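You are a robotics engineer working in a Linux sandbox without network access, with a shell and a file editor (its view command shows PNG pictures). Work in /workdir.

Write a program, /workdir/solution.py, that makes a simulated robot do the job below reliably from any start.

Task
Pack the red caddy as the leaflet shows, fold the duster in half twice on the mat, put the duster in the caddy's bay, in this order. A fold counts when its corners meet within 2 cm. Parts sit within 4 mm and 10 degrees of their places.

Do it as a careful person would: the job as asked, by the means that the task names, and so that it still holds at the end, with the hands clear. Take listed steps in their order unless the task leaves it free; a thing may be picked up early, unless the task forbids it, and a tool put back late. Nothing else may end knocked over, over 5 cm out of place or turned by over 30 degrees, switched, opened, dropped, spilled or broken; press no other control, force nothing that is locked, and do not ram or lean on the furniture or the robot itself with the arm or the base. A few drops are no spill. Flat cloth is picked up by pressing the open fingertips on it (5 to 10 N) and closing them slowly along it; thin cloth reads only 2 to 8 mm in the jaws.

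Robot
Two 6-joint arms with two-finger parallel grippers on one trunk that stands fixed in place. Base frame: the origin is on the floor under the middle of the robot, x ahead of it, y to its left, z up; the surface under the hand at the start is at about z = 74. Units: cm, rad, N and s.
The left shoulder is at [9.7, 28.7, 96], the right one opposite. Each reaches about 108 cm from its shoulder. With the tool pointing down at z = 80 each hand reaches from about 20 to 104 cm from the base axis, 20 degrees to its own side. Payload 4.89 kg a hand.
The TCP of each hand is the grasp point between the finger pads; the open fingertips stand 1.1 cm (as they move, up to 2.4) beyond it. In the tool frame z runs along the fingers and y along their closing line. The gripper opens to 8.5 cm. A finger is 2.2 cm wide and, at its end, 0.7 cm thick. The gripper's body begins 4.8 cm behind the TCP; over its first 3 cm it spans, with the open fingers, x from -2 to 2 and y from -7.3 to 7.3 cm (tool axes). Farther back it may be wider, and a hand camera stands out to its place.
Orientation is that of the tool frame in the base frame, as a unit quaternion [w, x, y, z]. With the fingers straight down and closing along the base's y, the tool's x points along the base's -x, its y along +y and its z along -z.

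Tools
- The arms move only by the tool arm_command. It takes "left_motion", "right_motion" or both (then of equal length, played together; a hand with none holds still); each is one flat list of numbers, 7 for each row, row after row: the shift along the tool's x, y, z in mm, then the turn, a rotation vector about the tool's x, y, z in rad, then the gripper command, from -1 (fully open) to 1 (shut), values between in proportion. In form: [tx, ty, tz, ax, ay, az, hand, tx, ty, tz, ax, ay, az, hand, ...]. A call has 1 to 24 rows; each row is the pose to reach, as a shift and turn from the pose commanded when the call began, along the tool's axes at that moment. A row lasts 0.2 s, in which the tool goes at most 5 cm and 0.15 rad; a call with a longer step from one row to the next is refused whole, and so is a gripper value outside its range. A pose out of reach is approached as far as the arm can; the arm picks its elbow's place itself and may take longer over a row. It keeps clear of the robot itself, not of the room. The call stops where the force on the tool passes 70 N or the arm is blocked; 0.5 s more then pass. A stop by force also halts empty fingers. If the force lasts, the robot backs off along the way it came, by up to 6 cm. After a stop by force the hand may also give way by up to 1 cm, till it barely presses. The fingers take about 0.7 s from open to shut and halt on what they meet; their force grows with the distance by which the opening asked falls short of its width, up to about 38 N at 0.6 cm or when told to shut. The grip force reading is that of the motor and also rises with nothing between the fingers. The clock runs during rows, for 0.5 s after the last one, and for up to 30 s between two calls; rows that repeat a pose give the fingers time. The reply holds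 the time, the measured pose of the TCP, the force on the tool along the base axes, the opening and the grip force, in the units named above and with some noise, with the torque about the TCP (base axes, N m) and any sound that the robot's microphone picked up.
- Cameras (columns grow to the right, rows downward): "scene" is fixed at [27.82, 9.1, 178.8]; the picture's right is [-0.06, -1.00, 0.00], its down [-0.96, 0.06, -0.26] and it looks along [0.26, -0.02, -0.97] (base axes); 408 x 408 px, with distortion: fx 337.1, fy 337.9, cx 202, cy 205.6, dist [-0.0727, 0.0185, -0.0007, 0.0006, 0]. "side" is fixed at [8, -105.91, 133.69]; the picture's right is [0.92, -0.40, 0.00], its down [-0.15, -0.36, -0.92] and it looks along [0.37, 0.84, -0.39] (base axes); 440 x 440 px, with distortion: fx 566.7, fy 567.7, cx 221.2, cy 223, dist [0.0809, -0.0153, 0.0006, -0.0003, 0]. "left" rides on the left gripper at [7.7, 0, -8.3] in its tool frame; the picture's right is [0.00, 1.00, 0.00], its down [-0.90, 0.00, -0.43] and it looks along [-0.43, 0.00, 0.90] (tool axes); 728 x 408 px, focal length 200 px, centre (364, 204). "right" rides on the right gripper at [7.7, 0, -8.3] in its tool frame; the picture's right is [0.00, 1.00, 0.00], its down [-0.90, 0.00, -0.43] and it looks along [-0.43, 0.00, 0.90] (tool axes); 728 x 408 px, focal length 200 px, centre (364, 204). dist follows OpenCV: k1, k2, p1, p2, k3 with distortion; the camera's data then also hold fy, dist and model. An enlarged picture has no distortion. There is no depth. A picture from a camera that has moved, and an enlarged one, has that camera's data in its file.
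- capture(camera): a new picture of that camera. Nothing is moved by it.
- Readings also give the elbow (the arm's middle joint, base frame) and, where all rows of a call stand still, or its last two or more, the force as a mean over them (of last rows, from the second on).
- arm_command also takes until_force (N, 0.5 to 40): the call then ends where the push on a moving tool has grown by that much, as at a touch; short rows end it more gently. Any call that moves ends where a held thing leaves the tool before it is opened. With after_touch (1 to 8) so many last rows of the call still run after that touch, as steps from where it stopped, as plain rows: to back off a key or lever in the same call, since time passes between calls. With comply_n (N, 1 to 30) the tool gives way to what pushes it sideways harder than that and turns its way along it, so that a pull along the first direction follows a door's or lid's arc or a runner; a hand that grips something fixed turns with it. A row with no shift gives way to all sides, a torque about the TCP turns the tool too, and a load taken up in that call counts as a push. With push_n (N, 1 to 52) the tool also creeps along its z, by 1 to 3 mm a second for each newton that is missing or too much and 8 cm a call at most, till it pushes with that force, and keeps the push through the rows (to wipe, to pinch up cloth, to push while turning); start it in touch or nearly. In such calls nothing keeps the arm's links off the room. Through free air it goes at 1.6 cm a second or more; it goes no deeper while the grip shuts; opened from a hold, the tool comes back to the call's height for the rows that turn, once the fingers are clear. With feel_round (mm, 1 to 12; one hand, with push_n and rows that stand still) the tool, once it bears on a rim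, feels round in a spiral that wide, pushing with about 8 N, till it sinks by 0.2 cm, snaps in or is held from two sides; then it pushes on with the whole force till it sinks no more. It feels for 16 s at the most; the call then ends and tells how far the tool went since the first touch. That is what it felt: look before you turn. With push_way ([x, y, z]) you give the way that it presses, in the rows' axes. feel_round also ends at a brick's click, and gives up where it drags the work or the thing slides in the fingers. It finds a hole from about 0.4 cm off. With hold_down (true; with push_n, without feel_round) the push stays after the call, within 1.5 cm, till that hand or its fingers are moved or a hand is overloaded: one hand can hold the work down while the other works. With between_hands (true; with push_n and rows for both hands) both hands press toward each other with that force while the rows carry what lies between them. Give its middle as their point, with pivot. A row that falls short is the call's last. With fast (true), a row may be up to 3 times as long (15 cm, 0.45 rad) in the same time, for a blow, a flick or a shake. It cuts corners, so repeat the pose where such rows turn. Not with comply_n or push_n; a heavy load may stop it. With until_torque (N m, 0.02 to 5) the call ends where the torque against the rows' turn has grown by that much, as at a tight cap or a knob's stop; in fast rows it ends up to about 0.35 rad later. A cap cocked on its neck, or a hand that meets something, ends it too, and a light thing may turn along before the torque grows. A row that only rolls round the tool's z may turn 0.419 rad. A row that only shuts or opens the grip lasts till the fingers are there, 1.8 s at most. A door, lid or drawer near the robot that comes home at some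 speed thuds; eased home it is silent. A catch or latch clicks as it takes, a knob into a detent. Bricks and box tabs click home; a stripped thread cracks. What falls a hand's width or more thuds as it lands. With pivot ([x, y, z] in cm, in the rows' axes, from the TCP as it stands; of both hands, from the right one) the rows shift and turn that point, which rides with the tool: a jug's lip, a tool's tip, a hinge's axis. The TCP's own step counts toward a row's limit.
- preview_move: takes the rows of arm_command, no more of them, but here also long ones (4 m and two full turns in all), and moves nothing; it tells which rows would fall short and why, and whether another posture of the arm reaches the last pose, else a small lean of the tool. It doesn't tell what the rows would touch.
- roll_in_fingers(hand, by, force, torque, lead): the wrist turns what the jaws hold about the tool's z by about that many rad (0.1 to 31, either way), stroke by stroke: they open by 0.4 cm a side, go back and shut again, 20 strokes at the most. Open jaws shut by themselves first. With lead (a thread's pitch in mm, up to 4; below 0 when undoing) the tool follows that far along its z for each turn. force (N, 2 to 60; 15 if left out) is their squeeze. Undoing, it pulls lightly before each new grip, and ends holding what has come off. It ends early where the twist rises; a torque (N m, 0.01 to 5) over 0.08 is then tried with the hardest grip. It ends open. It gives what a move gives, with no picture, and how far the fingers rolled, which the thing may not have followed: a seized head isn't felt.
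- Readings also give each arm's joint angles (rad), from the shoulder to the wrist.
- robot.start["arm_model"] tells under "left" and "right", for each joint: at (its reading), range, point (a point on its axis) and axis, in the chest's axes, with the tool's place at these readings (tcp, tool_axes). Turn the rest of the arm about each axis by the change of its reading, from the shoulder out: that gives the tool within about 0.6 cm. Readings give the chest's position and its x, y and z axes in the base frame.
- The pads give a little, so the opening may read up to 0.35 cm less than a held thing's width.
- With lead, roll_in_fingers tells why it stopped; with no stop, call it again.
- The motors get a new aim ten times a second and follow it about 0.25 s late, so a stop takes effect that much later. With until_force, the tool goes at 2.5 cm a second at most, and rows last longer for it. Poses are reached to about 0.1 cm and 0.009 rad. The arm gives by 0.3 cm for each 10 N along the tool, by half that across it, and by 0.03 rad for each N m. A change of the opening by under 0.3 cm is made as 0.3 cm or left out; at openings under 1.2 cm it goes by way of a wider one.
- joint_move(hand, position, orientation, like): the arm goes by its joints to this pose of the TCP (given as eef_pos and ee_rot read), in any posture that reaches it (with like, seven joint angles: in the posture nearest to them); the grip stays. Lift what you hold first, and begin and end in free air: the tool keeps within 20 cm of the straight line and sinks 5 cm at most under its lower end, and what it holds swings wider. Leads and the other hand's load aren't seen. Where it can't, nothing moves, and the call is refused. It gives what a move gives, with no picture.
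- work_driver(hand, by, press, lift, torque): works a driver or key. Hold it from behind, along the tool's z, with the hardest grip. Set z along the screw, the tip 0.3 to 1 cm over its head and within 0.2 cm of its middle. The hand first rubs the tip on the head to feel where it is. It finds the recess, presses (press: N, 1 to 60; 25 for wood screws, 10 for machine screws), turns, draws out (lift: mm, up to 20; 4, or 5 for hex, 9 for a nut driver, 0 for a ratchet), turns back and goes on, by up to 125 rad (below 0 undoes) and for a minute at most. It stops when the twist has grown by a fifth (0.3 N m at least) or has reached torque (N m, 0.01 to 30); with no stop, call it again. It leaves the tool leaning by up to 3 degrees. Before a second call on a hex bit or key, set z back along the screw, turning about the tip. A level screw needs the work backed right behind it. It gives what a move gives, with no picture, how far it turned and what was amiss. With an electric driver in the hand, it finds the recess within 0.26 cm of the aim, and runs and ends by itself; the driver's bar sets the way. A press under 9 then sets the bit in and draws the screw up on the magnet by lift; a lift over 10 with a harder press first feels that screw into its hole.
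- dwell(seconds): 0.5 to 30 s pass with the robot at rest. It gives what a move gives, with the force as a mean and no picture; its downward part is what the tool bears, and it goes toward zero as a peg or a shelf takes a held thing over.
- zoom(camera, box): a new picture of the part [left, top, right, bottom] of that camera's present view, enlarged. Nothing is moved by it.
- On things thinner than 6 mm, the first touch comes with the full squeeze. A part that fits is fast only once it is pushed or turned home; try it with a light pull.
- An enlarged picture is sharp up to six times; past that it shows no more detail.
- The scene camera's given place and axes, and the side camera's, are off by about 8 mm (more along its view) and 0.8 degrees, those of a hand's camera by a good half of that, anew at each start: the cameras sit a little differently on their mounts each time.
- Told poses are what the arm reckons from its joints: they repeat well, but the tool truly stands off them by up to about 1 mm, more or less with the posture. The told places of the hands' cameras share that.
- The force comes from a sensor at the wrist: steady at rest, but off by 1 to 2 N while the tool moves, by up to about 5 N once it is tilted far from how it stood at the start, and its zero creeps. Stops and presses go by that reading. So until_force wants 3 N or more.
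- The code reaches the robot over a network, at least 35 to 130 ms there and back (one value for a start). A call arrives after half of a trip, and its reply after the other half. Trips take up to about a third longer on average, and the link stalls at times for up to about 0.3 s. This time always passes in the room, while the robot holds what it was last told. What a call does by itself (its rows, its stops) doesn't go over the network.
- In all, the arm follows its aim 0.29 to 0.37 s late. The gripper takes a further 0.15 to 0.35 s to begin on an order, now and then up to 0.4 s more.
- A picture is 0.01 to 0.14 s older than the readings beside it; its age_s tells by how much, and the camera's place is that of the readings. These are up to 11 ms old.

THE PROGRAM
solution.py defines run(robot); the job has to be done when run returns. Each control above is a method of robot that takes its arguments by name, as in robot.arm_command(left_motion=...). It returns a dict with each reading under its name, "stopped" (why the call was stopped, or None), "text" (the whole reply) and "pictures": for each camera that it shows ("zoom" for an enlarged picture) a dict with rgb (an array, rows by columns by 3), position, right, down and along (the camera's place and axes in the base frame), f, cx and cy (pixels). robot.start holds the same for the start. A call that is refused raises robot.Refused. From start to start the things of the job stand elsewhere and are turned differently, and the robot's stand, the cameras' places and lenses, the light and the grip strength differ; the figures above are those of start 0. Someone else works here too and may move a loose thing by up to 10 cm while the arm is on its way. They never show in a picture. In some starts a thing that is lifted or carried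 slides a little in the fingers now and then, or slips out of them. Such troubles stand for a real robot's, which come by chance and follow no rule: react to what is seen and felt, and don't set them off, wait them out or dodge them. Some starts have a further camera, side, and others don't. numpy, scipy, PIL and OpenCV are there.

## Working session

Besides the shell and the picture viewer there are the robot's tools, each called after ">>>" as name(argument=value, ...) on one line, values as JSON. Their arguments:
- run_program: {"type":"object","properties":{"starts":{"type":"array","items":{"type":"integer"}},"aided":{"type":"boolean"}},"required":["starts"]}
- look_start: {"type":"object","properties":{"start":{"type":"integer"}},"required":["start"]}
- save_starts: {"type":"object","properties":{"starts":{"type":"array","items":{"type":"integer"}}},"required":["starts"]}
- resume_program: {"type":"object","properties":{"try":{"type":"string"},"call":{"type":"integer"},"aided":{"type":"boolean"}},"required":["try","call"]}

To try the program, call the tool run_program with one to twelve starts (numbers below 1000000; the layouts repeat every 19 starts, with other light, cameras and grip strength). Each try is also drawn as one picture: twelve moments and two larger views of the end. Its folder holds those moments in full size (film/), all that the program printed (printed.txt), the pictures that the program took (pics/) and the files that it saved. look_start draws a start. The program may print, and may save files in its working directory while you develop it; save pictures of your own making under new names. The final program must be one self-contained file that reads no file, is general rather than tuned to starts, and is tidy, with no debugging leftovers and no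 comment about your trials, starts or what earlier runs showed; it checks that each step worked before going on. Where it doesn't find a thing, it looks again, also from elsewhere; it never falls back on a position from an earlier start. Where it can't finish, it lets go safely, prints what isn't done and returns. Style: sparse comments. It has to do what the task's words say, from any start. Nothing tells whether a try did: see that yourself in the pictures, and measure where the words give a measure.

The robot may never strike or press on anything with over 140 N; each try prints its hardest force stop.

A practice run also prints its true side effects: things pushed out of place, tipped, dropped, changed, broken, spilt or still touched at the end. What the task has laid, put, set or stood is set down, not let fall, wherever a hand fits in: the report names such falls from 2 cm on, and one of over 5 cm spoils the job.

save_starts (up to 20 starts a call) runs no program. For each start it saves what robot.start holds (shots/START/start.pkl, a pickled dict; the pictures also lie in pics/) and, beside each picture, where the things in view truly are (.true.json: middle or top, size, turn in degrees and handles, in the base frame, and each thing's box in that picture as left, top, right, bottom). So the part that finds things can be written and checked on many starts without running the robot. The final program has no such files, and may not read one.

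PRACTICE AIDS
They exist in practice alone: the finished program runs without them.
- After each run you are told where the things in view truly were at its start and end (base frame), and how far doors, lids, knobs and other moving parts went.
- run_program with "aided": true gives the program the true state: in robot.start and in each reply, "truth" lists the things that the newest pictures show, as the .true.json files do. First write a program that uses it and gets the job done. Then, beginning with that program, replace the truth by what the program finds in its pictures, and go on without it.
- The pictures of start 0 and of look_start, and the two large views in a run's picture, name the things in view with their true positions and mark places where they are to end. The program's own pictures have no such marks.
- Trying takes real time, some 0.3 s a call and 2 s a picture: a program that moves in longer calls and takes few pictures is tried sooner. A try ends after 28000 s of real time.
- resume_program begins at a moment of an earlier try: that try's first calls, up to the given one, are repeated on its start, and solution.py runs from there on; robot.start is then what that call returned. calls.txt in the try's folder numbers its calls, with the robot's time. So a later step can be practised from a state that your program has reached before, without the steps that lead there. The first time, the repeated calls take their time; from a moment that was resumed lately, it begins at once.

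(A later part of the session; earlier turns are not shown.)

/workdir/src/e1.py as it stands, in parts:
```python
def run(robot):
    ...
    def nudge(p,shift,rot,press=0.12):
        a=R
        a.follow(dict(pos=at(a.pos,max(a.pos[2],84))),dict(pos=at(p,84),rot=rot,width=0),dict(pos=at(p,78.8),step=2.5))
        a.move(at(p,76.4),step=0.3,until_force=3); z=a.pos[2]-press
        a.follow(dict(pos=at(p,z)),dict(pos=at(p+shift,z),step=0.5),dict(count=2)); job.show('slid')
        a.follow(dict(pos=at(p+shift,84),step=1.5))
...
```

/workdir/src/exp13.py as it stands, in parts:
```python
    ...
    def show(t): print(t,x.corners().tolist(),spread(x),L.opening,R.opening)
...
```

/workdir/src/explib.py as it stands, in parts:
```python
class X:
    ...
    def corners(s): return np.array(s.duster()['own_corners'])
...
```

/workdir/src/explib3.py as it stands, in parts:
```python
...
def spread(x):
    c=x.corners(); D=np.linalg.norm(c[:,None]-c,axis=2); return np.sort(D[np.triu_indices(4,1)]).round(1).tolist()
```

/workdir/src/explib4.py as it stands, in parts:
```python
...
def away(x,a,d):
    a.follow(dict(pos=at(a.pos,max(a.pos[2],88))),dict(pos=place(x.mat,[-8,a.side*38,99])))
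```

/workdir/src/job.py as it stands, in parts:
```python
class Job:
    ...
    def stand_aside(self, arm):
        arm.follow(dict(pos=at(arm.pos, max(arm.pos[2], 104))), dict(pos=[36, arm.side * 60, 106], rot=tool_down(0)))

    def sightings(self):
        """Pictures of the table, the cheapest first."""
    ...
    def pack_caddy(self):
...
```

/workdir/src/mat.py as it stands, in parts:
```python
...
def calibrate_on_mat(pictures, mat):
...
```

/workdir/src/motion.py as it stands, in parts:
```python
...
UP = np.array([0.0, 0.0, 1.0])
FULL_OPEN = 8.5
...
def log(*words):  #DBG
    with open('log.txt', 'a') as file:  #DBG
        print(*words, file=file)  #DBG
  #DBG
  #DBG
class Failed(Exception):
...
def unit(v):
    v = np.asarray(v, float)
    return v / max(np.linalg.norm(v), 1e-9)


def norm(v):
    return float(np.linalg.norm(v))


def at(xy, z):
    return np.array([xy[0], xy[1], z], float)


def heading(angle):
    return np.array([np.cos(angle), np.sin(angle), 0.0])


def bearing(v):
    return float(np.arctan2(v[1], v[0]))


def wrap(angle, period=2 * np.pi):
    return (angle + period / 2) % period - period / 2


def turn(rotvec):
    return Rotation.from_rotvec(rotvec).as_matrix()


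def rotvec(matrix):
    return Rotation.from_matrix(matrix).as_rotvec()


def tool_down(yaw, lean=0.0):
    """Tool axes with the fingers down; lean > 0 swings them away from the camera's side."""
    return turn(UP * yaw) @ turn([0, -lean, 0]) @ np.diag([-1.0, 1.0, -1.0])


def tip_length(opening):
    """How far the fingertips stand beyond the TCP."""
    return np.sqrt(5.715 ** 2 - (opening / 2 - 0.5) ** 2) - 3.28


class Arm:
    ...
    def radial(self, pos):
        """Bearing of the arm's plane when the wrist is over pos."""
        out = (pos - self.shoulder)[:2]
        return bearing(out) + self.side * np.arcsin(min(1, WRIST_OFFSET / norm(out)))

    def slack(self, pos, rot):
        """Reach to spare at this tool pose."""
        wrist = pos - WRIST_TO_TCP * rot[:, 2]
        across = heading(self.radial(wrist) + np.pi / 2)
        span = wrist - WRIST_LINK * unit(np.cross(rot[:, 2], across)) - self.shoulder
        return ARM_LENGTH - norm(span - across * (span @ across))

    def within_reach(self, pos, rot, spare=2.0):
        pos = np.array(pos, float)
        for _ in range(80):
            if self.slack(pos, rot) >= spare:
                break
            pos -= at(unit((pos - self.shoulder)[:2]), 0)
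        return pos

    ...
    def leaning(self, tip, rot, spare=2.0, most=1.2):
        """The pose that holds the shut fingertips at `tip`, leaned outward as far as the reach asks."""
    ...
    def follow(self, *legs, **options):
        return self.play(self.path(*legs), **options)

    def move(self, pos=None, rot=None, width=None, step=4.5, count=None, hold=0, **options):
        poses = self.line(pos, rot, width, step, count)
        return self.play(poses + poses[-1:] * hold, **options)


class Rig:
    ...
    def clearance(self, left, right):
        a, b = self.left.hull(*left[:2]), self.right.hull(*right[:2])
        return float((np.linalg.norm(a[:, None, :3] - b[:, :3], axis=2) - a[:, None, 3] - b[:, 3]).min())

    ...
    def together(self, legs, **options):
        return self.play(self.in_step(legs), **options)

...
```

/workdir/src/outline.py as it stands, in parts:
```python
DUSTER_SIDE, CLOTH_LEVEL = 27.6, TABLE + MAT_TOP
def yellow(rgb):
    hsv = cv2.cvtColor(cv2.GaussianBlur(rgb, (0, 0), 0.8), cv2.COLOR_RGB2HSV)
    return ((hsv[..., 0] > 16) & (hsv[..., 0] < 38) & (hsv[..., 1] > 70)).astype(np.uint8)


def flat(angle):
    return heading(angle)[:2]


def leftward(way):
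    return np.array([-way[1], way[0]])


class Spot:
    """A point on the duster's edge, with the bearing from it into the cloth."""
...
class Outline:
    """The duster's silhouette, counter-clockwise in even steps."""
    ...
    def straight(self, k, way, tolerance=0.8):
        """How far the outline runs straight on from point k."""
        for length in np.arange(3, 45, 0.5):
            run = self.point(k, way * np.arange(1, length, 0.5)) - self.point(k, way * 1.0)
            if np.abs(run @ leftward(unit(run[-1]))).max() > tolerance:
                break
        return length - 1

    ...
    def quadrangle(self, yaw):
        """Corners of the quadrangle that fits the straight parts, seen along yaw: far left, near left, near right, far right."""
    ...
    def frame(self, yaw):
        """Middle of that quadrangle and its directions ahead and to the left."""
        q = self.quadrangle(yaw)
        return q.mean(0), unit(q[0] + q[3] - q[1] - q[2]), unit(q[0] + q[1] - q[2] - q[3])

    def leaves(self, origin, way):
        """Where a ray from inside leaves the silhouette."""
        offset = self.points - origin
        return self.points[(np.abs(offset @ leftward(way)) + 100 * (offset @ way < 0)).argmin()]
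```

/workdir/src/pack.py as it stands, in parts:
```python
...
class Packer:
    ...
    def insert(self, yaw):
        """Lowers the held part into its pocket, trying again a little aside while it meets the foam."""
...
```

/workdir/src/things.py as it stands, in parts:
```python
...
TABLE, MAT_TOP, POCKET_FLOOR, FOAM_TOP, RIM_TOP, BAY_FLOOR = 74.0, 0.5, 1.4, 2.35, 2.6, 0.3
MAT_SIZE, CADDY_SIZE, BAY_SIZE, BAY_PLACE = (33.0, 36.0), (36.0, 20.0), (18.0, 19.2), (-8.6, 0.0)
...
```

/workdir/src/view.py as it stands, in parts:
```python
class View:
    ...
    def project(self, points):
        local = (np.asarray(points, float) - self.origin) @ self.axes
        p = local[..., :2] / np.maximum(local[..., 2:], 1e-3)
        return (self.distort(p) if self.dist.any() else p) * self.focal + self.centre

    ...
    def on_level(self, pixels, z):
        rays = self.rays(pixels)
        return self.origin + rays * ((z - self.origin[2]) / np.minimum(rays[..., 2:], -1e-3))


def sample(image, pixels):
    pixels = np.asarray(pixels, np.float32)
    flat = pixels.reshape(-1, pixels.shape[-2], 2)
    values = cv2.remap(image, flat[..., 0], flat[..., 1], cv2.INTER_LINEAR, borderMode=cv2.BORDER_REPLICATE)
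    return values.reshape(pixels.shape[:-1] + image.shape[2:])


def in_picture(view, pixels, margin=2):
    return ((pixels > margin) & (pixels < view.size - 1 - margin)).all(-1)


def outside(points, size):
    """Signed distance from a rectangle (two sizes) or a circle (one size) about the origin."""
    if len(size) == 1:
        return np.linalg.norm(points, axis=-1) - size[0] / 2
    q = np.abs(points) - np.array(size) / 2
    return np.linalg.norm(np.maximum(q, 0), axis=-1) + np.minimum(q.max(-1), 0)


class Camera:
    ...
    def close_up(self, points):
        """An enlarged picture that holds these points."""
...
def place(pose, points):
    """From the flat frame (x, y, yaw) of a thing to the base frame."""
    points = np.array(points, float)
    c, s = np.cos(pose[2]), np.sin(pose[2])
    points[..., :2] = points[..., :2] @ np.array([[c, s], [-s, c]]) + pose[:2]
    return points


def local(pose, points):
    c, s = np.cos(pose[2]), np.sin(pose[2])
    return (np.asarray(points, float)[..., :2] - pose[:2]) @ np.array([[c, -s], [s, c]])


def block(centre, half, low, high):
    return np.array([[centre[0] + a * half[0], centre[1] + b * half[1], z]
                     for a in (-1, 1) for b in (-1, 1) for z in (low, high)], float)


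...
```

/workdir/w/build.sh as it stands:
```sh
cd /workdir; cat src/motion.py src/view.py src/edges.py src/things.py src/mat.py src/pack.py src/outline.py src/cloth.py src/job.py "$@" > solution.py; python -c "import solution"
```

```bash
cd /workdir; cat > src/cloth.py <<'EOF'


# Ways to pinch a tip: turn of the closing line from the tip's bisector, opening, and how far inside.
ALONG, ACROSS, WIDE, BROAD = (0.0, 3.2, 1.1), (np.pi / 2, 3.4, 1.1), (0.0, 5.5, 2.2), (np.pi / 2, 5.5, 2.8)
AT_TIP, TOP_LAYER = (ALONG, ACROSS, WIDE, BROAD), ((0.0, 5.0, 4.2), (np.pi / 2, 5.0, 4.2))
EMPTY = 0.125


class ClothHands:
    """Pinching, sliding and laying cloth."""

    def __init__(self, job):
        self.job, self.rig = job, job.rig
        self.arms = self.rig.left, self.rig.right
        nearer = np.clip(local(job.mat, (55, job.mat[1])), (-1.8, -3.3), (1.8, 3.3))
        self.site = np.r_[place(job.mat, nearer), job.mat[2]]

    def park(self):
        legs = {}
        for arm in self.arms:
            spot = np.array([min(self.site[0] - 8, 58), self.site[1] + arm.side * 40, 99])
            level = tool_down(arm.radial(spot) - np.clip(arm.roll(arm.pos, arm.rot), -1.6, 1.6))
            high = arm.within_reach(at(arm.pos, max(arm.pos[2], 90)), arm.rot)
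            legs[arm] = [dict(pos=high), dict(pos=high + (spot - high) * [0.2, 0.6, 0.6]), dict(pos=spot, rot=level)]
        self.rig.together({arm: leg for arm, leg in legs.items() if norm(leg[-1]['pos'] - arm.pos) > 1} or legs)

    def level(self, point):
        if outside(local(self.job.caddy, point), CADDY_SIZE) < 0:
            return TABLE + BAY_FLOOR
        return CLOTH_LEVEL if outside(local(self.job.mat, point), MAT_SIZE) < 1 else TABLE

    @staticmethod
    def tip(arm):
        return arm.pos + arm.rot[:, 2] * tip_length(0)

    @staticmethod
    def holding(arms):
        return all(arm.opening > EMPTY for arm in arms)

    def aim(self, arm, point, closing, width, away=None, swing=0.0, lean=0.0):
        """Pose that sets both open fingertips round the point; camera and wrist go toward `away` if the wrist allows."""
        def cost(rot):
            roll = arm.roll(at(point, 77), rot)
            toward = 0 if away is None else rot[:2, 0] @ unit(away)
            return 10 * max(0, abs(roll) - 2.7, abs(roll - swing) - 2.6) + 0.2 * abs(roll) - toward

        upright = min((tool_down(closing + side * np.pi / 2) for side in (1, -1)), key=cost)
        axis = upright[:, 1] * (np.sign(np.cross(UP, at(away, 0)) @ upright[:, 1]) if lean else 1)
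        for more in sorted(np.arange(-0.6, 0.61, 0.05), key=abs):
            rot = turn(axis * (lean + more)) @ upright
            pos = at(point, self.level(point) + 1.1 * abs(rot[2, 0])) - rot[:, 2] * tip_length(width)
            if min(arm.slack(pos + height * UP, rot) for height in (0, 3)) > 0.7:
                return dict(pos=pos, rot=rot, width=width)
        return None

    def hover(self, aims, high):
        self.rig.together({arm: [dict(pos=at(arm.pos, max(arm.pos[2], aim['pos'][2] + 3))),
                                 {**aim, 'pos': arm.within_reach(aim['pos'] + high * UP, aim['rot'], 0.7)}] for arm, aim in aims.items()})

    def touch(self, aims, high=8.0):
        self.hover(aims, high)
        self.rig.together({arm: [dict(pos=aim['pos'] + 1.5 * UP, step=3)] for arm, aim in aims.items()})
        for arm, aim in aims.items():
            arm.move(aim['pos'] - 0.7 * UP, step=0.3, until_force=3)

    def gather(self, arms, press=0.3, count=6, shift=(0, 0)):
        """Presses the open fingertips down and shuts them along the cloth."""
        legs = {}
        for arm in arms:
            pressed = arm.pos - press * UP
            shut = pressed - arm.rot[:, 2] * (tip_length(0) - tip_length(arm.width)) + at(shift, 0)
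            legs[arm] = [dict(pos=pressed), dict(pos=shut, width=0, count=count)]
        self.rig.together(legs)

    def release(self, arms, width=3.0):
        self.rig.together({arm: [dict(width=width), dict(pos=arm.pos - 4 * arm.rot[:, 2], step=1.5),
                                 dict(pos=arm.within_reach(arm.pos - 4 * arm.rot[:, 2] + 4 * UP, arm.rot))] for arm in arms})

    def pinch(self, arm, spot, ways, away=None, swing=0.0):
        for angle, width, inset in ways:
            point = spot.point + inset * flat(spot.inward)
            aim = self.aim(arm, point, spot.inward + angle, width, away, swing)
            if aim is None:
                continue
            self.touch({arm: aim}, 3.5 if norm(self.tip(arm)[:2] - point) < 4 else 9)
            self.gather([arm], count=2)
            arm.move(arm.pos + 2.5 * UP, step=1.3)
            log(f'   pinch {arm.name} {angle:.1f} {width} {inset} w {arm.opening} {self.job.rel(arm)}')  #DBG
            if self.holding([arm]):
                return True
        return False

    def pinch_two(self, spots, ways):
        """Pinches two spots, one with each hand; gives the hands' axes at the pinch, or None."""
        def cost(arms):
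            apart = sum(arm.side * spot.point for arm, spot in zip(arms, spots))
            facing = bearing(apart) - np.pi / 2
            poses = {arm: (at(spot.point, 77), tool_down(facing - arm.side * np.pi / 2)) for arm, spot in zip(arms, spots)}
            return (abs(wrap(facing - self.site[2] / 2)) + 0.2 * max(0, 4 - self.rig.clearance(*(poses[arm] for arm in self.arms)))
                    + 0.2 * sum(max(0, 1 - arm.slack(*pose)) for arm, pose in poses.items()))

        first, second = min((self.arms, self.arms[::-1]), key=cost)
        apart = first.side * (spots[0].point - spots[1].point)
        swing = wrap(self.site[2] - bearing(apart) + np.pi / 2)
        if not self.pinch(first, spots[0], ways[0], first.side * apart, swing):
            return None
        upright, lean = {first: first.rot}, np.clip((26 - norm(apart)) / 20, 0, 0.75)
        if lean > 0.05:
            first.move(**first.leaning(self.tip(first), turn(np.cross(UP, at(first.side * unit(apart), 0)) * lean) @ first.rot))
        if not self.pinch(second, spots[1], ways[1], second.side * apart, swing):
            first.move(first.pos - 1.8 * UP, step=1)
            return self.release([first])
        upright[second] = second.rot
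        return {arm: turn(UP * (bearing(rot[:, 1]) - np.pi / 2)) @ tool_down(0) for arm, rot in upright.items()}

    def lay_by_two(self, spots, ways, centre):
        """Hangs the cloth taut between both hands, shakes it out and draws it onto the mat; gives the place of the held edge."""
        upright = self.pinch_two(spots, ways)
        if not upright:
            return None
        left, right = (self.tip(arm)[:2] for arm in self.arms)
        middle, gap, facing = (left + right) / 2, max(norm(left - right), 21), bearing(left - right) - np.pi / 2
        way = -1 if (centre - middle) @ flat(facing) > 0 else 1
        swing, top = wrap(self.site[2] - facing), DUSTER_SIDE + 2

        def stage(xy, height, gap, share=1.0, **pace):
            side = heading(facing + swing * share + np.pi / 2) * gap / 2
            return {arm: dict(**arm.leaning(at(xy, CLOTH_LEVEL + height) + arm.side * side, turn(UP * swing * share) @ upright[arm]), **pace)
                    for arm in self.arms}

        def go(stages, **options):
            return self.rig.together({arm: [s[arm] for s in stages] for arm in self.arms}, **options)

        def along(distance):
            return place(self.site, [way * distance, 0])

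        lifted, start = middle + 0.7 * (centre - middle), along(-16)
        stages = [stage(lifted, share * top, gap, 0, step=3) for share in (0.7, 1)]
        stages += [stage(lifted + (start - lifted) * t, top, gap, t) for t in np.linspace(0, 1, 2 + int(abs(swing) / 0.3))[1:]]
        go(stages + stages[-1:] * 2)
        go([stage(start, top, 37, step=0.4)], until_force=3)
        gap = norm(self.tip(self.arms[0]) - self.tip(self.arms[1]))
        log(f'   taut {gap:.1f} way {way} {[a.opening for a in self.arms]}')  #DBG
        diagonal = gap > 30
        gap = 32 if diagonal else gap - 0.8
        go([stage(start, top, gap)])
        go([stage(along(s - 16), top + 2, gap, step=14) for s in (-3, -3, 7, 7, -3, -3, 7, 7, 0, 0, 0, 0, 0)], fast=True)
        landing = ((-12, 17, 3), (4, 5, 3), (9, 2.5, 2), (8.5, 0.7, 1)) if diagonal else ((-13, top - 4, 2.5), (7, 7, 3), (12.5, 2.5, 2), (12, 0.7, 1))
        go([stage(along(distance), height, gap, step=step) for distance, height, step in landing])
        self.release(self.arms)
        return along(landing[-1][0])

    def lay_by_one(self, spot, ways, centre):
        """Hangs the cloth from one hand and draws it out across the mat; gives the place of the held end."""
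        left, right = self.arms
        arm = left if left.slack(at(spot.point, 78), tool_down(0)) > 2 and local(self.site, spot.point)[1] > -10 else right
        if not self.pinch(arm, spot, ways):
            return None
        start, end = place(self.site, [10 * arm.side, 22]), place(self.site, [-9 * arm.side, -13])
        way, rot = unit(end - start), tool_down(bearing(arm.rot[:, 1]) - np.pi / 2)
        swing = np.clip(arm.roll(at(start, 110), rot), -2.2, 2.2) - arm.roll(at(start, 110), rot)
        arm.follow(dict(**arm.leaning(at(centre, 100), rot), step=3), *(
            dict(**arm.leaning(at(xy, CLOTH_LEVEL + height), turn(-UP * swing) @ rot), step=step, count=count) for xy, height, step, count in
            ((start, 39, 4, 1), (start, 39, 4, 3), (start + 7 * way, 32, 2.5, 1), (end - 8 * way, 7, 3, 1), (end + way, 3, 2, 1), (end, 0.8, 1, 1))))
        self.release([arm])
        return end

    def lay_doubled(self, way, swing=0.0, drop=11.3, run=5.0):
        """Lifts the ridge that both hands hold until its two halves hang, and draws them out flat behind it."""
        tips, rots = {arm: self.tip(arm)[:2] for arm in self.arms}, {arm: arm.rot for arm in self.arms}
        middle, over = sum(tips.values()) / 2, np.cross(UP, at(way, 0))

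        def go(*stages):
            legs = {arm: [] for arm in self.arms}
            for (xy, height, share, tilt, step), arm in product(stages, self.arms):
                spin = turn(UP * swing * share)
                tip = at(xy, CLOTH_LEVEL + height) + spin @ at(tips[arm] - middle, 0)
                legs[arm].append(dict(**arm.leaning(tip, turn(over * tilt) @ spin @ rots[arm], 1.0), step=step))
            self.rig.together(legs)

        end = self.site[:2] + (drop / 2 - 1) * way
        start = end - (drop + run) * way
        go((middle, drop + 5, 0, 0, 1.5), *((middle + (start - middle) * t, drop + 5, t, 0, 2.5) for t in (0.5, 1, 1, 1)))
        self.job.show('   hang')  #DBG
        go((start, drop + 1.5, 1, 0, 1.5), ((start + end) / 2, drop / 2 + 1.2, 1, 0.3, 1.5), (end, 1.6, 1, 0.7, 1.5))
        held = self.holding(self.arms)
        self.job.show(f'   laid {[a.opening for a in self.arms]}')  #DBG
        self.release(self.arms, 2.4)
        return held

    def slide(self, arm, point, shift, width=0.0, closing=None):
        """Presses the fingertips on the top layer and slides it."""
        closing = bearing(arm.rot[:, 1]) if closing is None else closing
        for angle in (0, np.pi / 4, -np.pi / 4, np.pi / 2):
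            aims = [self.aim(arm, p, closing + angle, width, arm.rot[:2, 0]) for p in (point, point + shift)]
            if all(aims):
                break
        else:
            return
        rot = min(aims, key=lambda aim: -aim['rot'][2, 2])['rot']
        aim = dict(pos=at(point, self.level(point) + 1.1 * abs(rot[2, 0])) - rot[:, 2] * tip_length(width), rot=rot, width=width)
        self.touch({arm: aim}, 5)
        pressed = arm.pos - 0.12 * UP
        arm.follow(dict(pos=pressed), dict(pos=pressed + at(shift, 0), step=0.5), dict(count=2))
        arm.move(arm.pos + 3.5 * UP, step=1.5)
EOF
cat > src/fold.py <<'EOF'


class Duster:
    """Spreads the duster, folds it twice and puts it away."""

    def __init__(self, job):
        self.job, self.rig, self.hands = job, job.rig, ClothHands(job)
        self.site, self.arms = self.hands.site, self.hands.arms
        self.held = None
        self.first_way = flat(0.75 * np.pi)
        self.second_way = leftward(self.first_way)

    def silhouette(self, view):
        blobs = cv2.findContours(yellow(view.rgb), cv2.RETR_EXTERNAL, cv2.CHAIN_APPROX_NONE)[0]
        pixels = max(blobs, key=cv2.contourArea)[:, 0] if blobs else np.zeros((0, 2))
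        if len(pixels) < 30 or not in_picture(view, pixels, 1).all():
            return None
        outline = Outline(view.on_level(pixels, CLOTH_LEVEL + 0.2)[:, :2])
        return outline if outline.area > 70 else None

    def look(self, near=None):
        self.hands.park()
        scene = self.job.scene
        outline = self.silhouette(scene.close_up(block(self.site if near is None else near, (24, 24), TABLE, TABLE)))
        for view in () if outline else self.job.sightings():
            rough = self.silhouette(view)
            if rough:
                self.hands.park()
                return self.silhouette(scene.close_up(block(rough.centre, (24, 24), TABLE, TABLE))) or rough
        if not outline:
            raise Failed('the duster was not found')
        return outline

    def edge_middles(self, outline):
        """Middles of the left and right edge, measured from the corners that trailed; None unless the duster lies open."""
        if outline.area < 660 or self.held is None:
            return None
        q = outline.quadrangle(self.site[2])
        sides = ((0, 1), (3, 2)) if local(self.site, self.held)[0] < 0 else ((1, 0), (2, 3))
        tips, middles = [], []
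        for (corner, other), (beside, _) in zip(sides, sides[::-1]):
            along, out = unit(q[other] - q[corner]), unit(q[corner] - q[beside])
            k = int((outline.points @ (out - along)).argmax())
            tips.append(outline.point(k))
            middles.append(outline.leaves(tips[-1] + (DUSTER_SIDE / 2 - 0.2) * along - 6 * out, out))
            log(f'   corner gap {norm(tips[-1] - q[corner]):.1f} angle {outline.corner(k)[0]:.2f} square {along @ out:.2f} off {abs((middles[-1] - q[corner]) @ leftward(along)):.1f}')  #DBG
            if (norm(tips[-1] - q[corner]) > 1.4 or abs(outline.corner(k)[0] - np.pi / 2) > 0.4 or abs(along @ out) > 0.2
                    or abs((middles[-1] - q[corner]) @ leftward(along)) > 0.7):
                return None
        log(f'   widths {norm(tips[0] - tips[1]):.1f} {norm(middles[0] - middles[1]):.1f}')  #DBG
        return middles if min(norm(tips[0] - tips[1]), norm(middles[0] - middles[1])) > DUSTER_SIDE - 1.7 else None

    def best_edge(self, outline):
        """The two cleanest corners that lie an edge apart."""
        def flaw(k):
            was_held = self.held is not None and (outline.point(k) - outline.centre) @ unit(self.held - outline.centre) > 4
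            return (abs(outline.corner(k)[0] - np.pi / 2) * 4 + 2 * was_held
                    + max(0, 14 - min(outline.straight(k, 1), outline.straight(k, -1))) / 5)

        flaws = {k: flaw(k) for k in outline.tips()}
        pairs = [(flaws[a] + flaws[b] + abs(norm(outline.point(a) - outline.point(b)) - DUSTER_SIDE) / 2, a, b)
                 for a, b in product(flaws, flaws) if a < b and norm(outline.point(a) - outline.point(b)) > 18]
        return [outline.spot(k) for k in min(pairs)[1:]] if pairs else None

    def open_further(self, outline, stuck):
        """One step from a heap by way of a kite and a triangle to a square."""
        hands, ends = self.hands, sorted(outline.ends(), key=lambda k: outline.corner(k)[0])
        first, second = (outline.point(k) for k in ends)
        heights = np.abs((outline.points - first) @ leftward(unit(second - first)))
        apex = int(heights.argmax())
        legs = [norm(outline.point(apex) - end) for end in (first, second)]
        edge = self.best_edge(outline) if outline.area > 470 else None
        if outside(local(self.job.mat, outline.centre), MAT_SIZE) > -4:
            log('  fetch')  #DBG
            nearest = outline.point(outline.nearest(self.site[:2]))
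            return hands.lay_by_one(Spot(nearest, bearing(outline.centre - nearest)), (WIDE, BROAD) + TOP_LAYER, outline.centre)
        if edge and not stuck:
            log('  edge')  #DBG
            return hands.lay_by_two(edge, (AT_TIP, AT_TIP), outline.centre)
        if norm(first - second) > 32 and heights[apex] > 15.5 and min(legs) > 22.5 and not stuck:
            log('  triangle')  #DBG
            return hands.lay_by_two([outline.spot(apex, 6), outline.spot(ends[0])], (TOP_LAYER, AT_TIP), outline.centre)
        if norm(first - second) > 31.2 and not stuck:
            log('  kite')  #DBG
            return hands.lay_by_two([outline.spot(k) for k in ends], (AT_TIP, AT_TIP), outline.centre)
        log('  single')  #DBG
        end = ends[0] if self.held is None else max(ends, key=lambda k: norm(outline.point(k) - self.held))
        return hands.lay_by_one(outline.spot(end), AT_TIP, outline.centre)

    def spread_out(self, near=None):
        for step in range(1, 17):
            outline = self.look(near)
            self.job.show(f'round {step} area {outline.area:.0f}')  #DBG
            middles = self.edge_middles(outline)
            if middles:
                return middles
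            self.held, near = self.open_further(outline, stuck=step % 7 == 0), None
        raise Failed('the duster could not be spread out')

    def fold_once(self, middles):
        hands, across = self.hands, unit(middles[0] - middles[1])
        swing = wrap(bearing(self.first_way) - np.pi / 2 - bearing(across))
        aims = {arm: hands.aim(arm, middle - arm.side * 1.3 * across, bearing(across) + np.pi / 2, 5.6, arm.side * across, swing)
                for arm, middle in zip(self.arms, middles)}
        if not all(aims.values()):
            return False
        hands.touch(aims)
        hands.gather(self.arms)
        log('   ridge', [a.opening for a in self.arms])  #DBG
        if not hands.holding(self.arms):
            hands.release(self.arms)
            return False
        return hands.lay_doubled(self.first_way, swing)

    def hem_seen(self, hem, way):
        """The outermost edge near this point, as the right hand's camera sees it."""
        view = self.job.hand_camera.close_up(block(hem, (4, 4), CLOTH_LEVEL, CLOTH_LEVEL))
        self.job.keep('hem', view)  #DBG
        steps = np.arange(-3, 3, 0.05)
        points = hem + np.linspace(-1.5, 1.5, 7)[:, None, None] * leftward(way) + steps[:, None] * way
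        seen = sample(yellow(view.rgb), view.project(np.insert(points, 2, CLOTH_LEVEL, axis=-1)))
        return hem + way * np.median(steps[seen.argmax(1)]) if seen.any(1).all() else None

    def fold_again(self, outline):
        hands, (left, right) = self.hands, self.arms
        middle, way, onward = outline.frame(bearing(self.first_way))
        hem, crease = outline.leaves(middle, -way), outline.leaves(middle, way)

        def aim(arm, edge, inset, lean):
            out = arm.side * way
            return hands.aim(arm, edge - out * (inset + 1.1 * np.cos(lean)), bearing(onward), 5.6, out, lean=lean)

        # The top layer is pushed back so that the fingers gather the lower one, which lifts both alike.
        if not (aim(right, hem, 0, 0) and aim(right, hem, 0, 0.4) and aim(left, crease, 0.2, 0.35)):
            return False
        hands.touch({right: aim(right, hem, 0, 0)})
        pressed = right.pos - 0.1 * UP
        right.follow(dict(pos=pressed), dict(pos=pressed + at(2.2 * way, 0), step=0.5), dict(count=1))
        hands.hover({left: aim(left, crease, 0.2, 0.35), right: aim(right, hem, 0, 0.4)}, 3)
        seen = self.hem_seen(hem, way)
        self.job.show(f'   pushed hem {None if seen is None else round((seen - hem) @ way, 2)} clear {self.rig.clearance((left.pos, left.rot), (right.pos, right.rot)):.1f}')  #DBG
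        if seen is None:
            return False
        hands.touch({left: aim(left, crease, 0.2, 0.35), right: aim(right, seen, 0.25, 0.4)}, 3)
        hands.gather(self.arms, press=0.25)
        eased = right.pos + 0.35 * UP
        right.follow(dict(pos=eased), dict(width=2.2), dict(pos=eased - at(0.6 * way, 0), step=0.4), dict(count=2))
        right.move(width=0)
        self.job.show(f'   gripped {[a.opening for a in self.arms]}')  #DBG
        if not hands.holding(self.arms):
            hands.release(self.arms)
            return False
        return hands.lay_doubled(onward)

    def put_in_bay(self, outline, high=4.2):
        """Draws the folded duster by its second crease over the rim, low enough for it to stay flat."""
        hands, arm, caddy = self.hands, self.rig.right, self.job.caddy
        middle, way, _ = outline.frame(bearing(self.second_way))
        bay, inward = place(caddy, BAY_PLACE), flat(caddy[2] - np.pi / 2)
        swing = wrap(bearing(inward) - bearing(way))
        aim = hands.aim(arm, outline.leaves(middle, way) - 2.3 * way, bearing(way), 6.0, swing=swing)
        if aim is None:
            return False
        aim['rot'] = turn(np.cross(UP, at(way, 0)) * 0.06) @ aim['rot']
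        hands.touch({arm: aim})
        hands.gather([arm], count=7, shift=-2.6 * way)
        log('   carry', arm.opening)  #DBG
        if not hands.holding([arm]):
            hands.release([arm])
            return False
        start, rot = hands.tip(arm)[:2], arm.rot
        knots = np.array([start, start + 6 * way, bay - 14 * inward, bay - 6 * inward])

        def leg(xy, height, share=1.0):
            return dict(**arm.leaning(at(xy, CLOTH_LEVEL + height), turn(UP * swing * share) @ rot), step=1.5)

        curve = [leg([(1 - t) ** 3, 3 * t * (1 - t) ** 2, 3 * t * t * (1 - t), t ** 3] @ knots, min(high, 1.5 + 5 * t), t)
                 for t in np.linspace(0, 1, 9)[1:]]
        landing = [leg(bay + along * inward, height) for along, height in ((0, high), (3, high - 1), (4.5, 1.5), (3, 0.6))]
        arm.follow(leg(start + way, 1.5, 0), *curve, *landing)
        hands.release([arm])
        return True

    def peek(self, corner, outward):
        """A close picture of a corner from outside, where the layers' edges show."""
        arm, level = self.rig.right, self.hands.level(corner)
        poses = []
        for aside in (0, 0.3, -0.3, 0.6, -0.6):
            rot = tool_down(bearing(outward) + np.pi + aside)
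            poses.append((arm.within_reach(at(corner, level + 6), rot, 1.0), rot))
        pos, rot = next((pose for pose in poses if abs(arm.roll(*pose)) < 2.75), poses[-1])
        high = level + (6 if norm(arm.pos - pos) < 9 and norm(rotvec(arm.rot.T @ rot)) < 0.8 else 14)
        arm.follow(dict(pos=arm.within_reach(at(arm.pos, max(arm.pos[2], high)), arm.rot, 0.7)),
                   dict(pos=arm.within_reach(at(pos, high), rot, 1.0), rot=rot, width=FULL_OPEN), dict(pos=pos), dict(count=1))
        return self.job.hand_camera.close_up(block(corner - 1.5 * outward, (4.5, 4.5), level, level + 0.5))
EOF
sed -i 's#src/cloth.py#src/cloth.py src/fold.py#' w/build.sh
cat > src/e8.py <<'EOF'

_play=Rig.play
def play(self,plans,**kw):
    r=_play(self,plans,**kw)
    if r and 'until_force' not in kw and getattr(self,'loud',0):
        import re,traceback
        log('   STOP',[f.name for f in traceback.extract_stack()[-5:-1]],r[:80],re.findall(r'(?:left|right) hand out of reach[^\n]*',self.reply['text']))
    return r
Rig.play=play
def cycle(job,d,near):
    L,R=d.arms; hands=d.hands; job.frame=None
    middles=d.spread_out(near)
    c=job.corners(); l=local(d.site,c)
    names={i:('T' if l[i,0]>0 else 'B')+('b' if l[i,1]>0 else 'a') for i in range(4)}
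    if len(set(names.values()))<4: log('BAD NAMES'); names=dict(enumerate(('Ta','Tb','Ba','Bb')))
    ix={n:i for i,n in names.items()}; way,on=d.first_way,d.second_way
    log('middles',[(round(norm(m-c[ix['T'+e],:2]),1),round(norm(m-c[ix['B'+e],:2]),1)) for m,e in zip(middles,'ba')],'held',np.sign(local(d.site,d.held)[0]))
    job.frame=(d.site[:2],-on,-way,names); d.held=None
    if not d.fold_once(middles): return log('FAIL fold_once')
    o=d.look(); job.show(f'FOLD1 {o.area:.0f}')
    if not 330<o.area<440: return
    q=o.quadrangle(bearing(way)); spots={'a':(q[1],unit(on-way)),'b':(q[2],unit(-on-way))}
    def peek(e): job.keep('f1'+e,d.peek(*spots[e]),names=names,spot=spots[e],outline=o.points)
    peek('a'); peek('b')
    for k in range(3):
        c=job.corners(); err={e:(c[ix['B'+e]]-c[ix['T'+e]])[:2] for e in 'ab'}
        if max(map(norm,err.values()))<1.0 or max(map(norm,err.values()))>6: break
        e=max('ab',key=lambda e:err[e]@spots[e][1]+0.3*norm(err[e])); T=c[ix['T'+e],:2]; sg=1 if e=='a' else -1
        if err[e]@way>0.7 and err[e]@way>abs(err[e]@on): p=T+9*way-sg*3*on; shift=way*(err[e]@way)
        else: p=T-2.3*spots[e][1]; shift=err[e]
        hands.slide(R,p,shift); job.show(f' nudged {e} at {((p-T)@-on).round(1),((p-T)@-way).round(1)} by {(shift@-on).round(1),(shift@-way).round(1)}'.replace('np.float64',''))
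        peek(e)
    o=d.look(); job.show(f'TIDY1 {o.area:.0f}')
    if job.spread()[1]>2.2: return
    if not d.fold_again(o): return log('FAIL fold_again')
    o=d.look(); job.show(f'FOLD2 {o.area:.0f}')
    if o.area>260: return
    spot=(o.quadrangle(bearing(way))[2],unit(-on-way))
    job.keep('f2',d.peek(*spot),names=names,spot=spot,outline=o.points)
    for k in range(2):
        c=job.corners()[:,:2]; err=(c[ix['Ba']]+c[ix['Ta']]-c[ix['Bb']]-c[ix['Tb']])/2
        if not 0.6<norm(err)<4: break
        hands.slide(R,c[ix['Tb']]-2.3*spot[1],err); job.show(f' nudged by {(err@-on).round(1),(err@-way).round(1)}'.replace('np.float64',''))
        job.keep('f2',d.peek(*spot),names=names,spot=spot,outline=o.points)
    o=d.look(); job.show(f'TIDY2 {o.area:.0f}')
    if not d.put_in_bay(o): return log('FAIL bay')
    bay=place(job.caddy,BAY_PLACE); job.frame=(bay,flat(job.caddy[2]+np.pi/2),flat(job.caddy[2]),names)
    o=d.look(bay); job.show(f'BAY {o.area:.0f}')
    spot=(o.quadrangle(job.caddy[2])[0],flat(job.caddy[2]+np.pi/4))
    job.keep('bay',d.peek(*spot),names=names,spot=spot,outline=o.points)
    return bay
def run(robot):
    job=Job(robot); job.stand_aside(job.rig.left); job.pack_caddy(); log('PACKED',job.rig.reply['clock']); job.rig.loud=1
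    d=Duster(job); d.hands.park()
    job.scene.fix=calibrate_on_mat([job.scene.close_up(place(job.mat,block((0,0),(22,24),74,76))).picture],job.mat)
    near=place(job.mat,(10,30))
    for k in range(CYCLES):
        try: near=cycle(job,d,near)
        except Failed as e: log('FAILED',e); break
CYCLES=1
EOF
sh w/build.sh src/dbg.py src/e8.py
```

```text
(no output)
```

>>> run_program(starts=[13], aided=true)

```text
start 13: the program ran to its end; ended at 278 s after 200 calls; force stops 0; side effects: none; picture: runs/045_start13/film.png
truly, at the start (base frame, cm): breakdown caddy middle [76.5, -38.5, 75.3], turned -90.0 degrees; chain lube can middle [86.0, -18.5, 79.4], turned -90.0 degrees; brake fluid bottle middle [86.0, 3.5, 78.4], turned -90.0 degrees; bulb carton middle [86.0, -7.5, 77.3], turned -90.0 degrees; patch tin middle [75.5, -7.5, 75.7], turned -90.0 degrees; fuse carton middle [65.5, -18.5, 75.6], turned -90.0 degrees; tape roll middle [75.5, 3.5, 75.4], turned -90.0 degrees; spark plug carton middle [75.5, -18.5, 75.6], turned -90.0 degrees; box spanner middle [65.5, -2.5, 75.5], turned -90.0 degrees; duster middle [92.3, 24.4, 76.0], its own corners [[85.7, 31.3, 75.3], [90.9, 24.9, 74.2], [88.4, 19.4, 77.6], [97.4, 33.9, 74.1]], 29% lying open; mat top [75.5, -7.5, 74.5], turned -90.0 degrees; caddy's bay top [67.9, -38.5, 74.3], turned -90.0 degrees; rubber mat middle [75.5, -7.5, 74.2], turned -90.0 degrees
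truly, at the end (base frame, cm): breakdown caddy middle [76.5, -38.5, 75.3], turned -90.0 degrees; chain lube can middle [91.2, -32.3, 80.3], turned -90.0 degrees; brake fluid bottle middle [91.2, -38.5, 79.3], turned -90.0 degrees; bulb carton middle [91.0, -44.7, 78.2], turned -90.0 degrees; patch tin middle [85.0, -32.4, 76.6], turned -90.0 degrees; fuse carton middle [85.0, -38.7, 76.5], turned -90.0 degrees; tape roll middle [85.2, -44.7, 76.3], turned -90.0 degrees; spark plug carton middle [79.5, -33.8, 76.5], turned -90.0 degrees; box spanner middle [79.6, -43.3, 76.4], turned -90.0 degrees; duster middle [92.3, 24.4, 76.0], its own corners [[85.7, 31.3, 75.3], [90.9, 24.9, 74.2], [88.4, 19.4, 77.6], [97.4, 33.9, 74.1]], 29% lying open; mat top [75.5, -7.5, 74.5], turned -90.0 degrees; caddy's bay top [67.9, -38.5, 74.3], turned -90.0 degrees; rubber mat middle [75.5, -7.5, 74.2], turned -90.0 degrees
Trying again: the brake fluid bottle could not be approached.
Trying again: the brake fluid bottle could not be approached.
```

```bash
cd /workdir; sed -n '/PACKED/,$p' runs/045*/log.txt | cut -c1-200
```

```text
PACKED 258.9
round 1 area 216 t 263.6 [[85.7, 31.3, 75.3], [90.9, 24.9, 74.2], [88.4, 19.4, 77.6], [97.4, 33.9, 74.1]] 0.29 [6.9, 8.3, 11.1, 12.0, 12.4, 17.4]
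  fetch
FAILED the duster was not found
```

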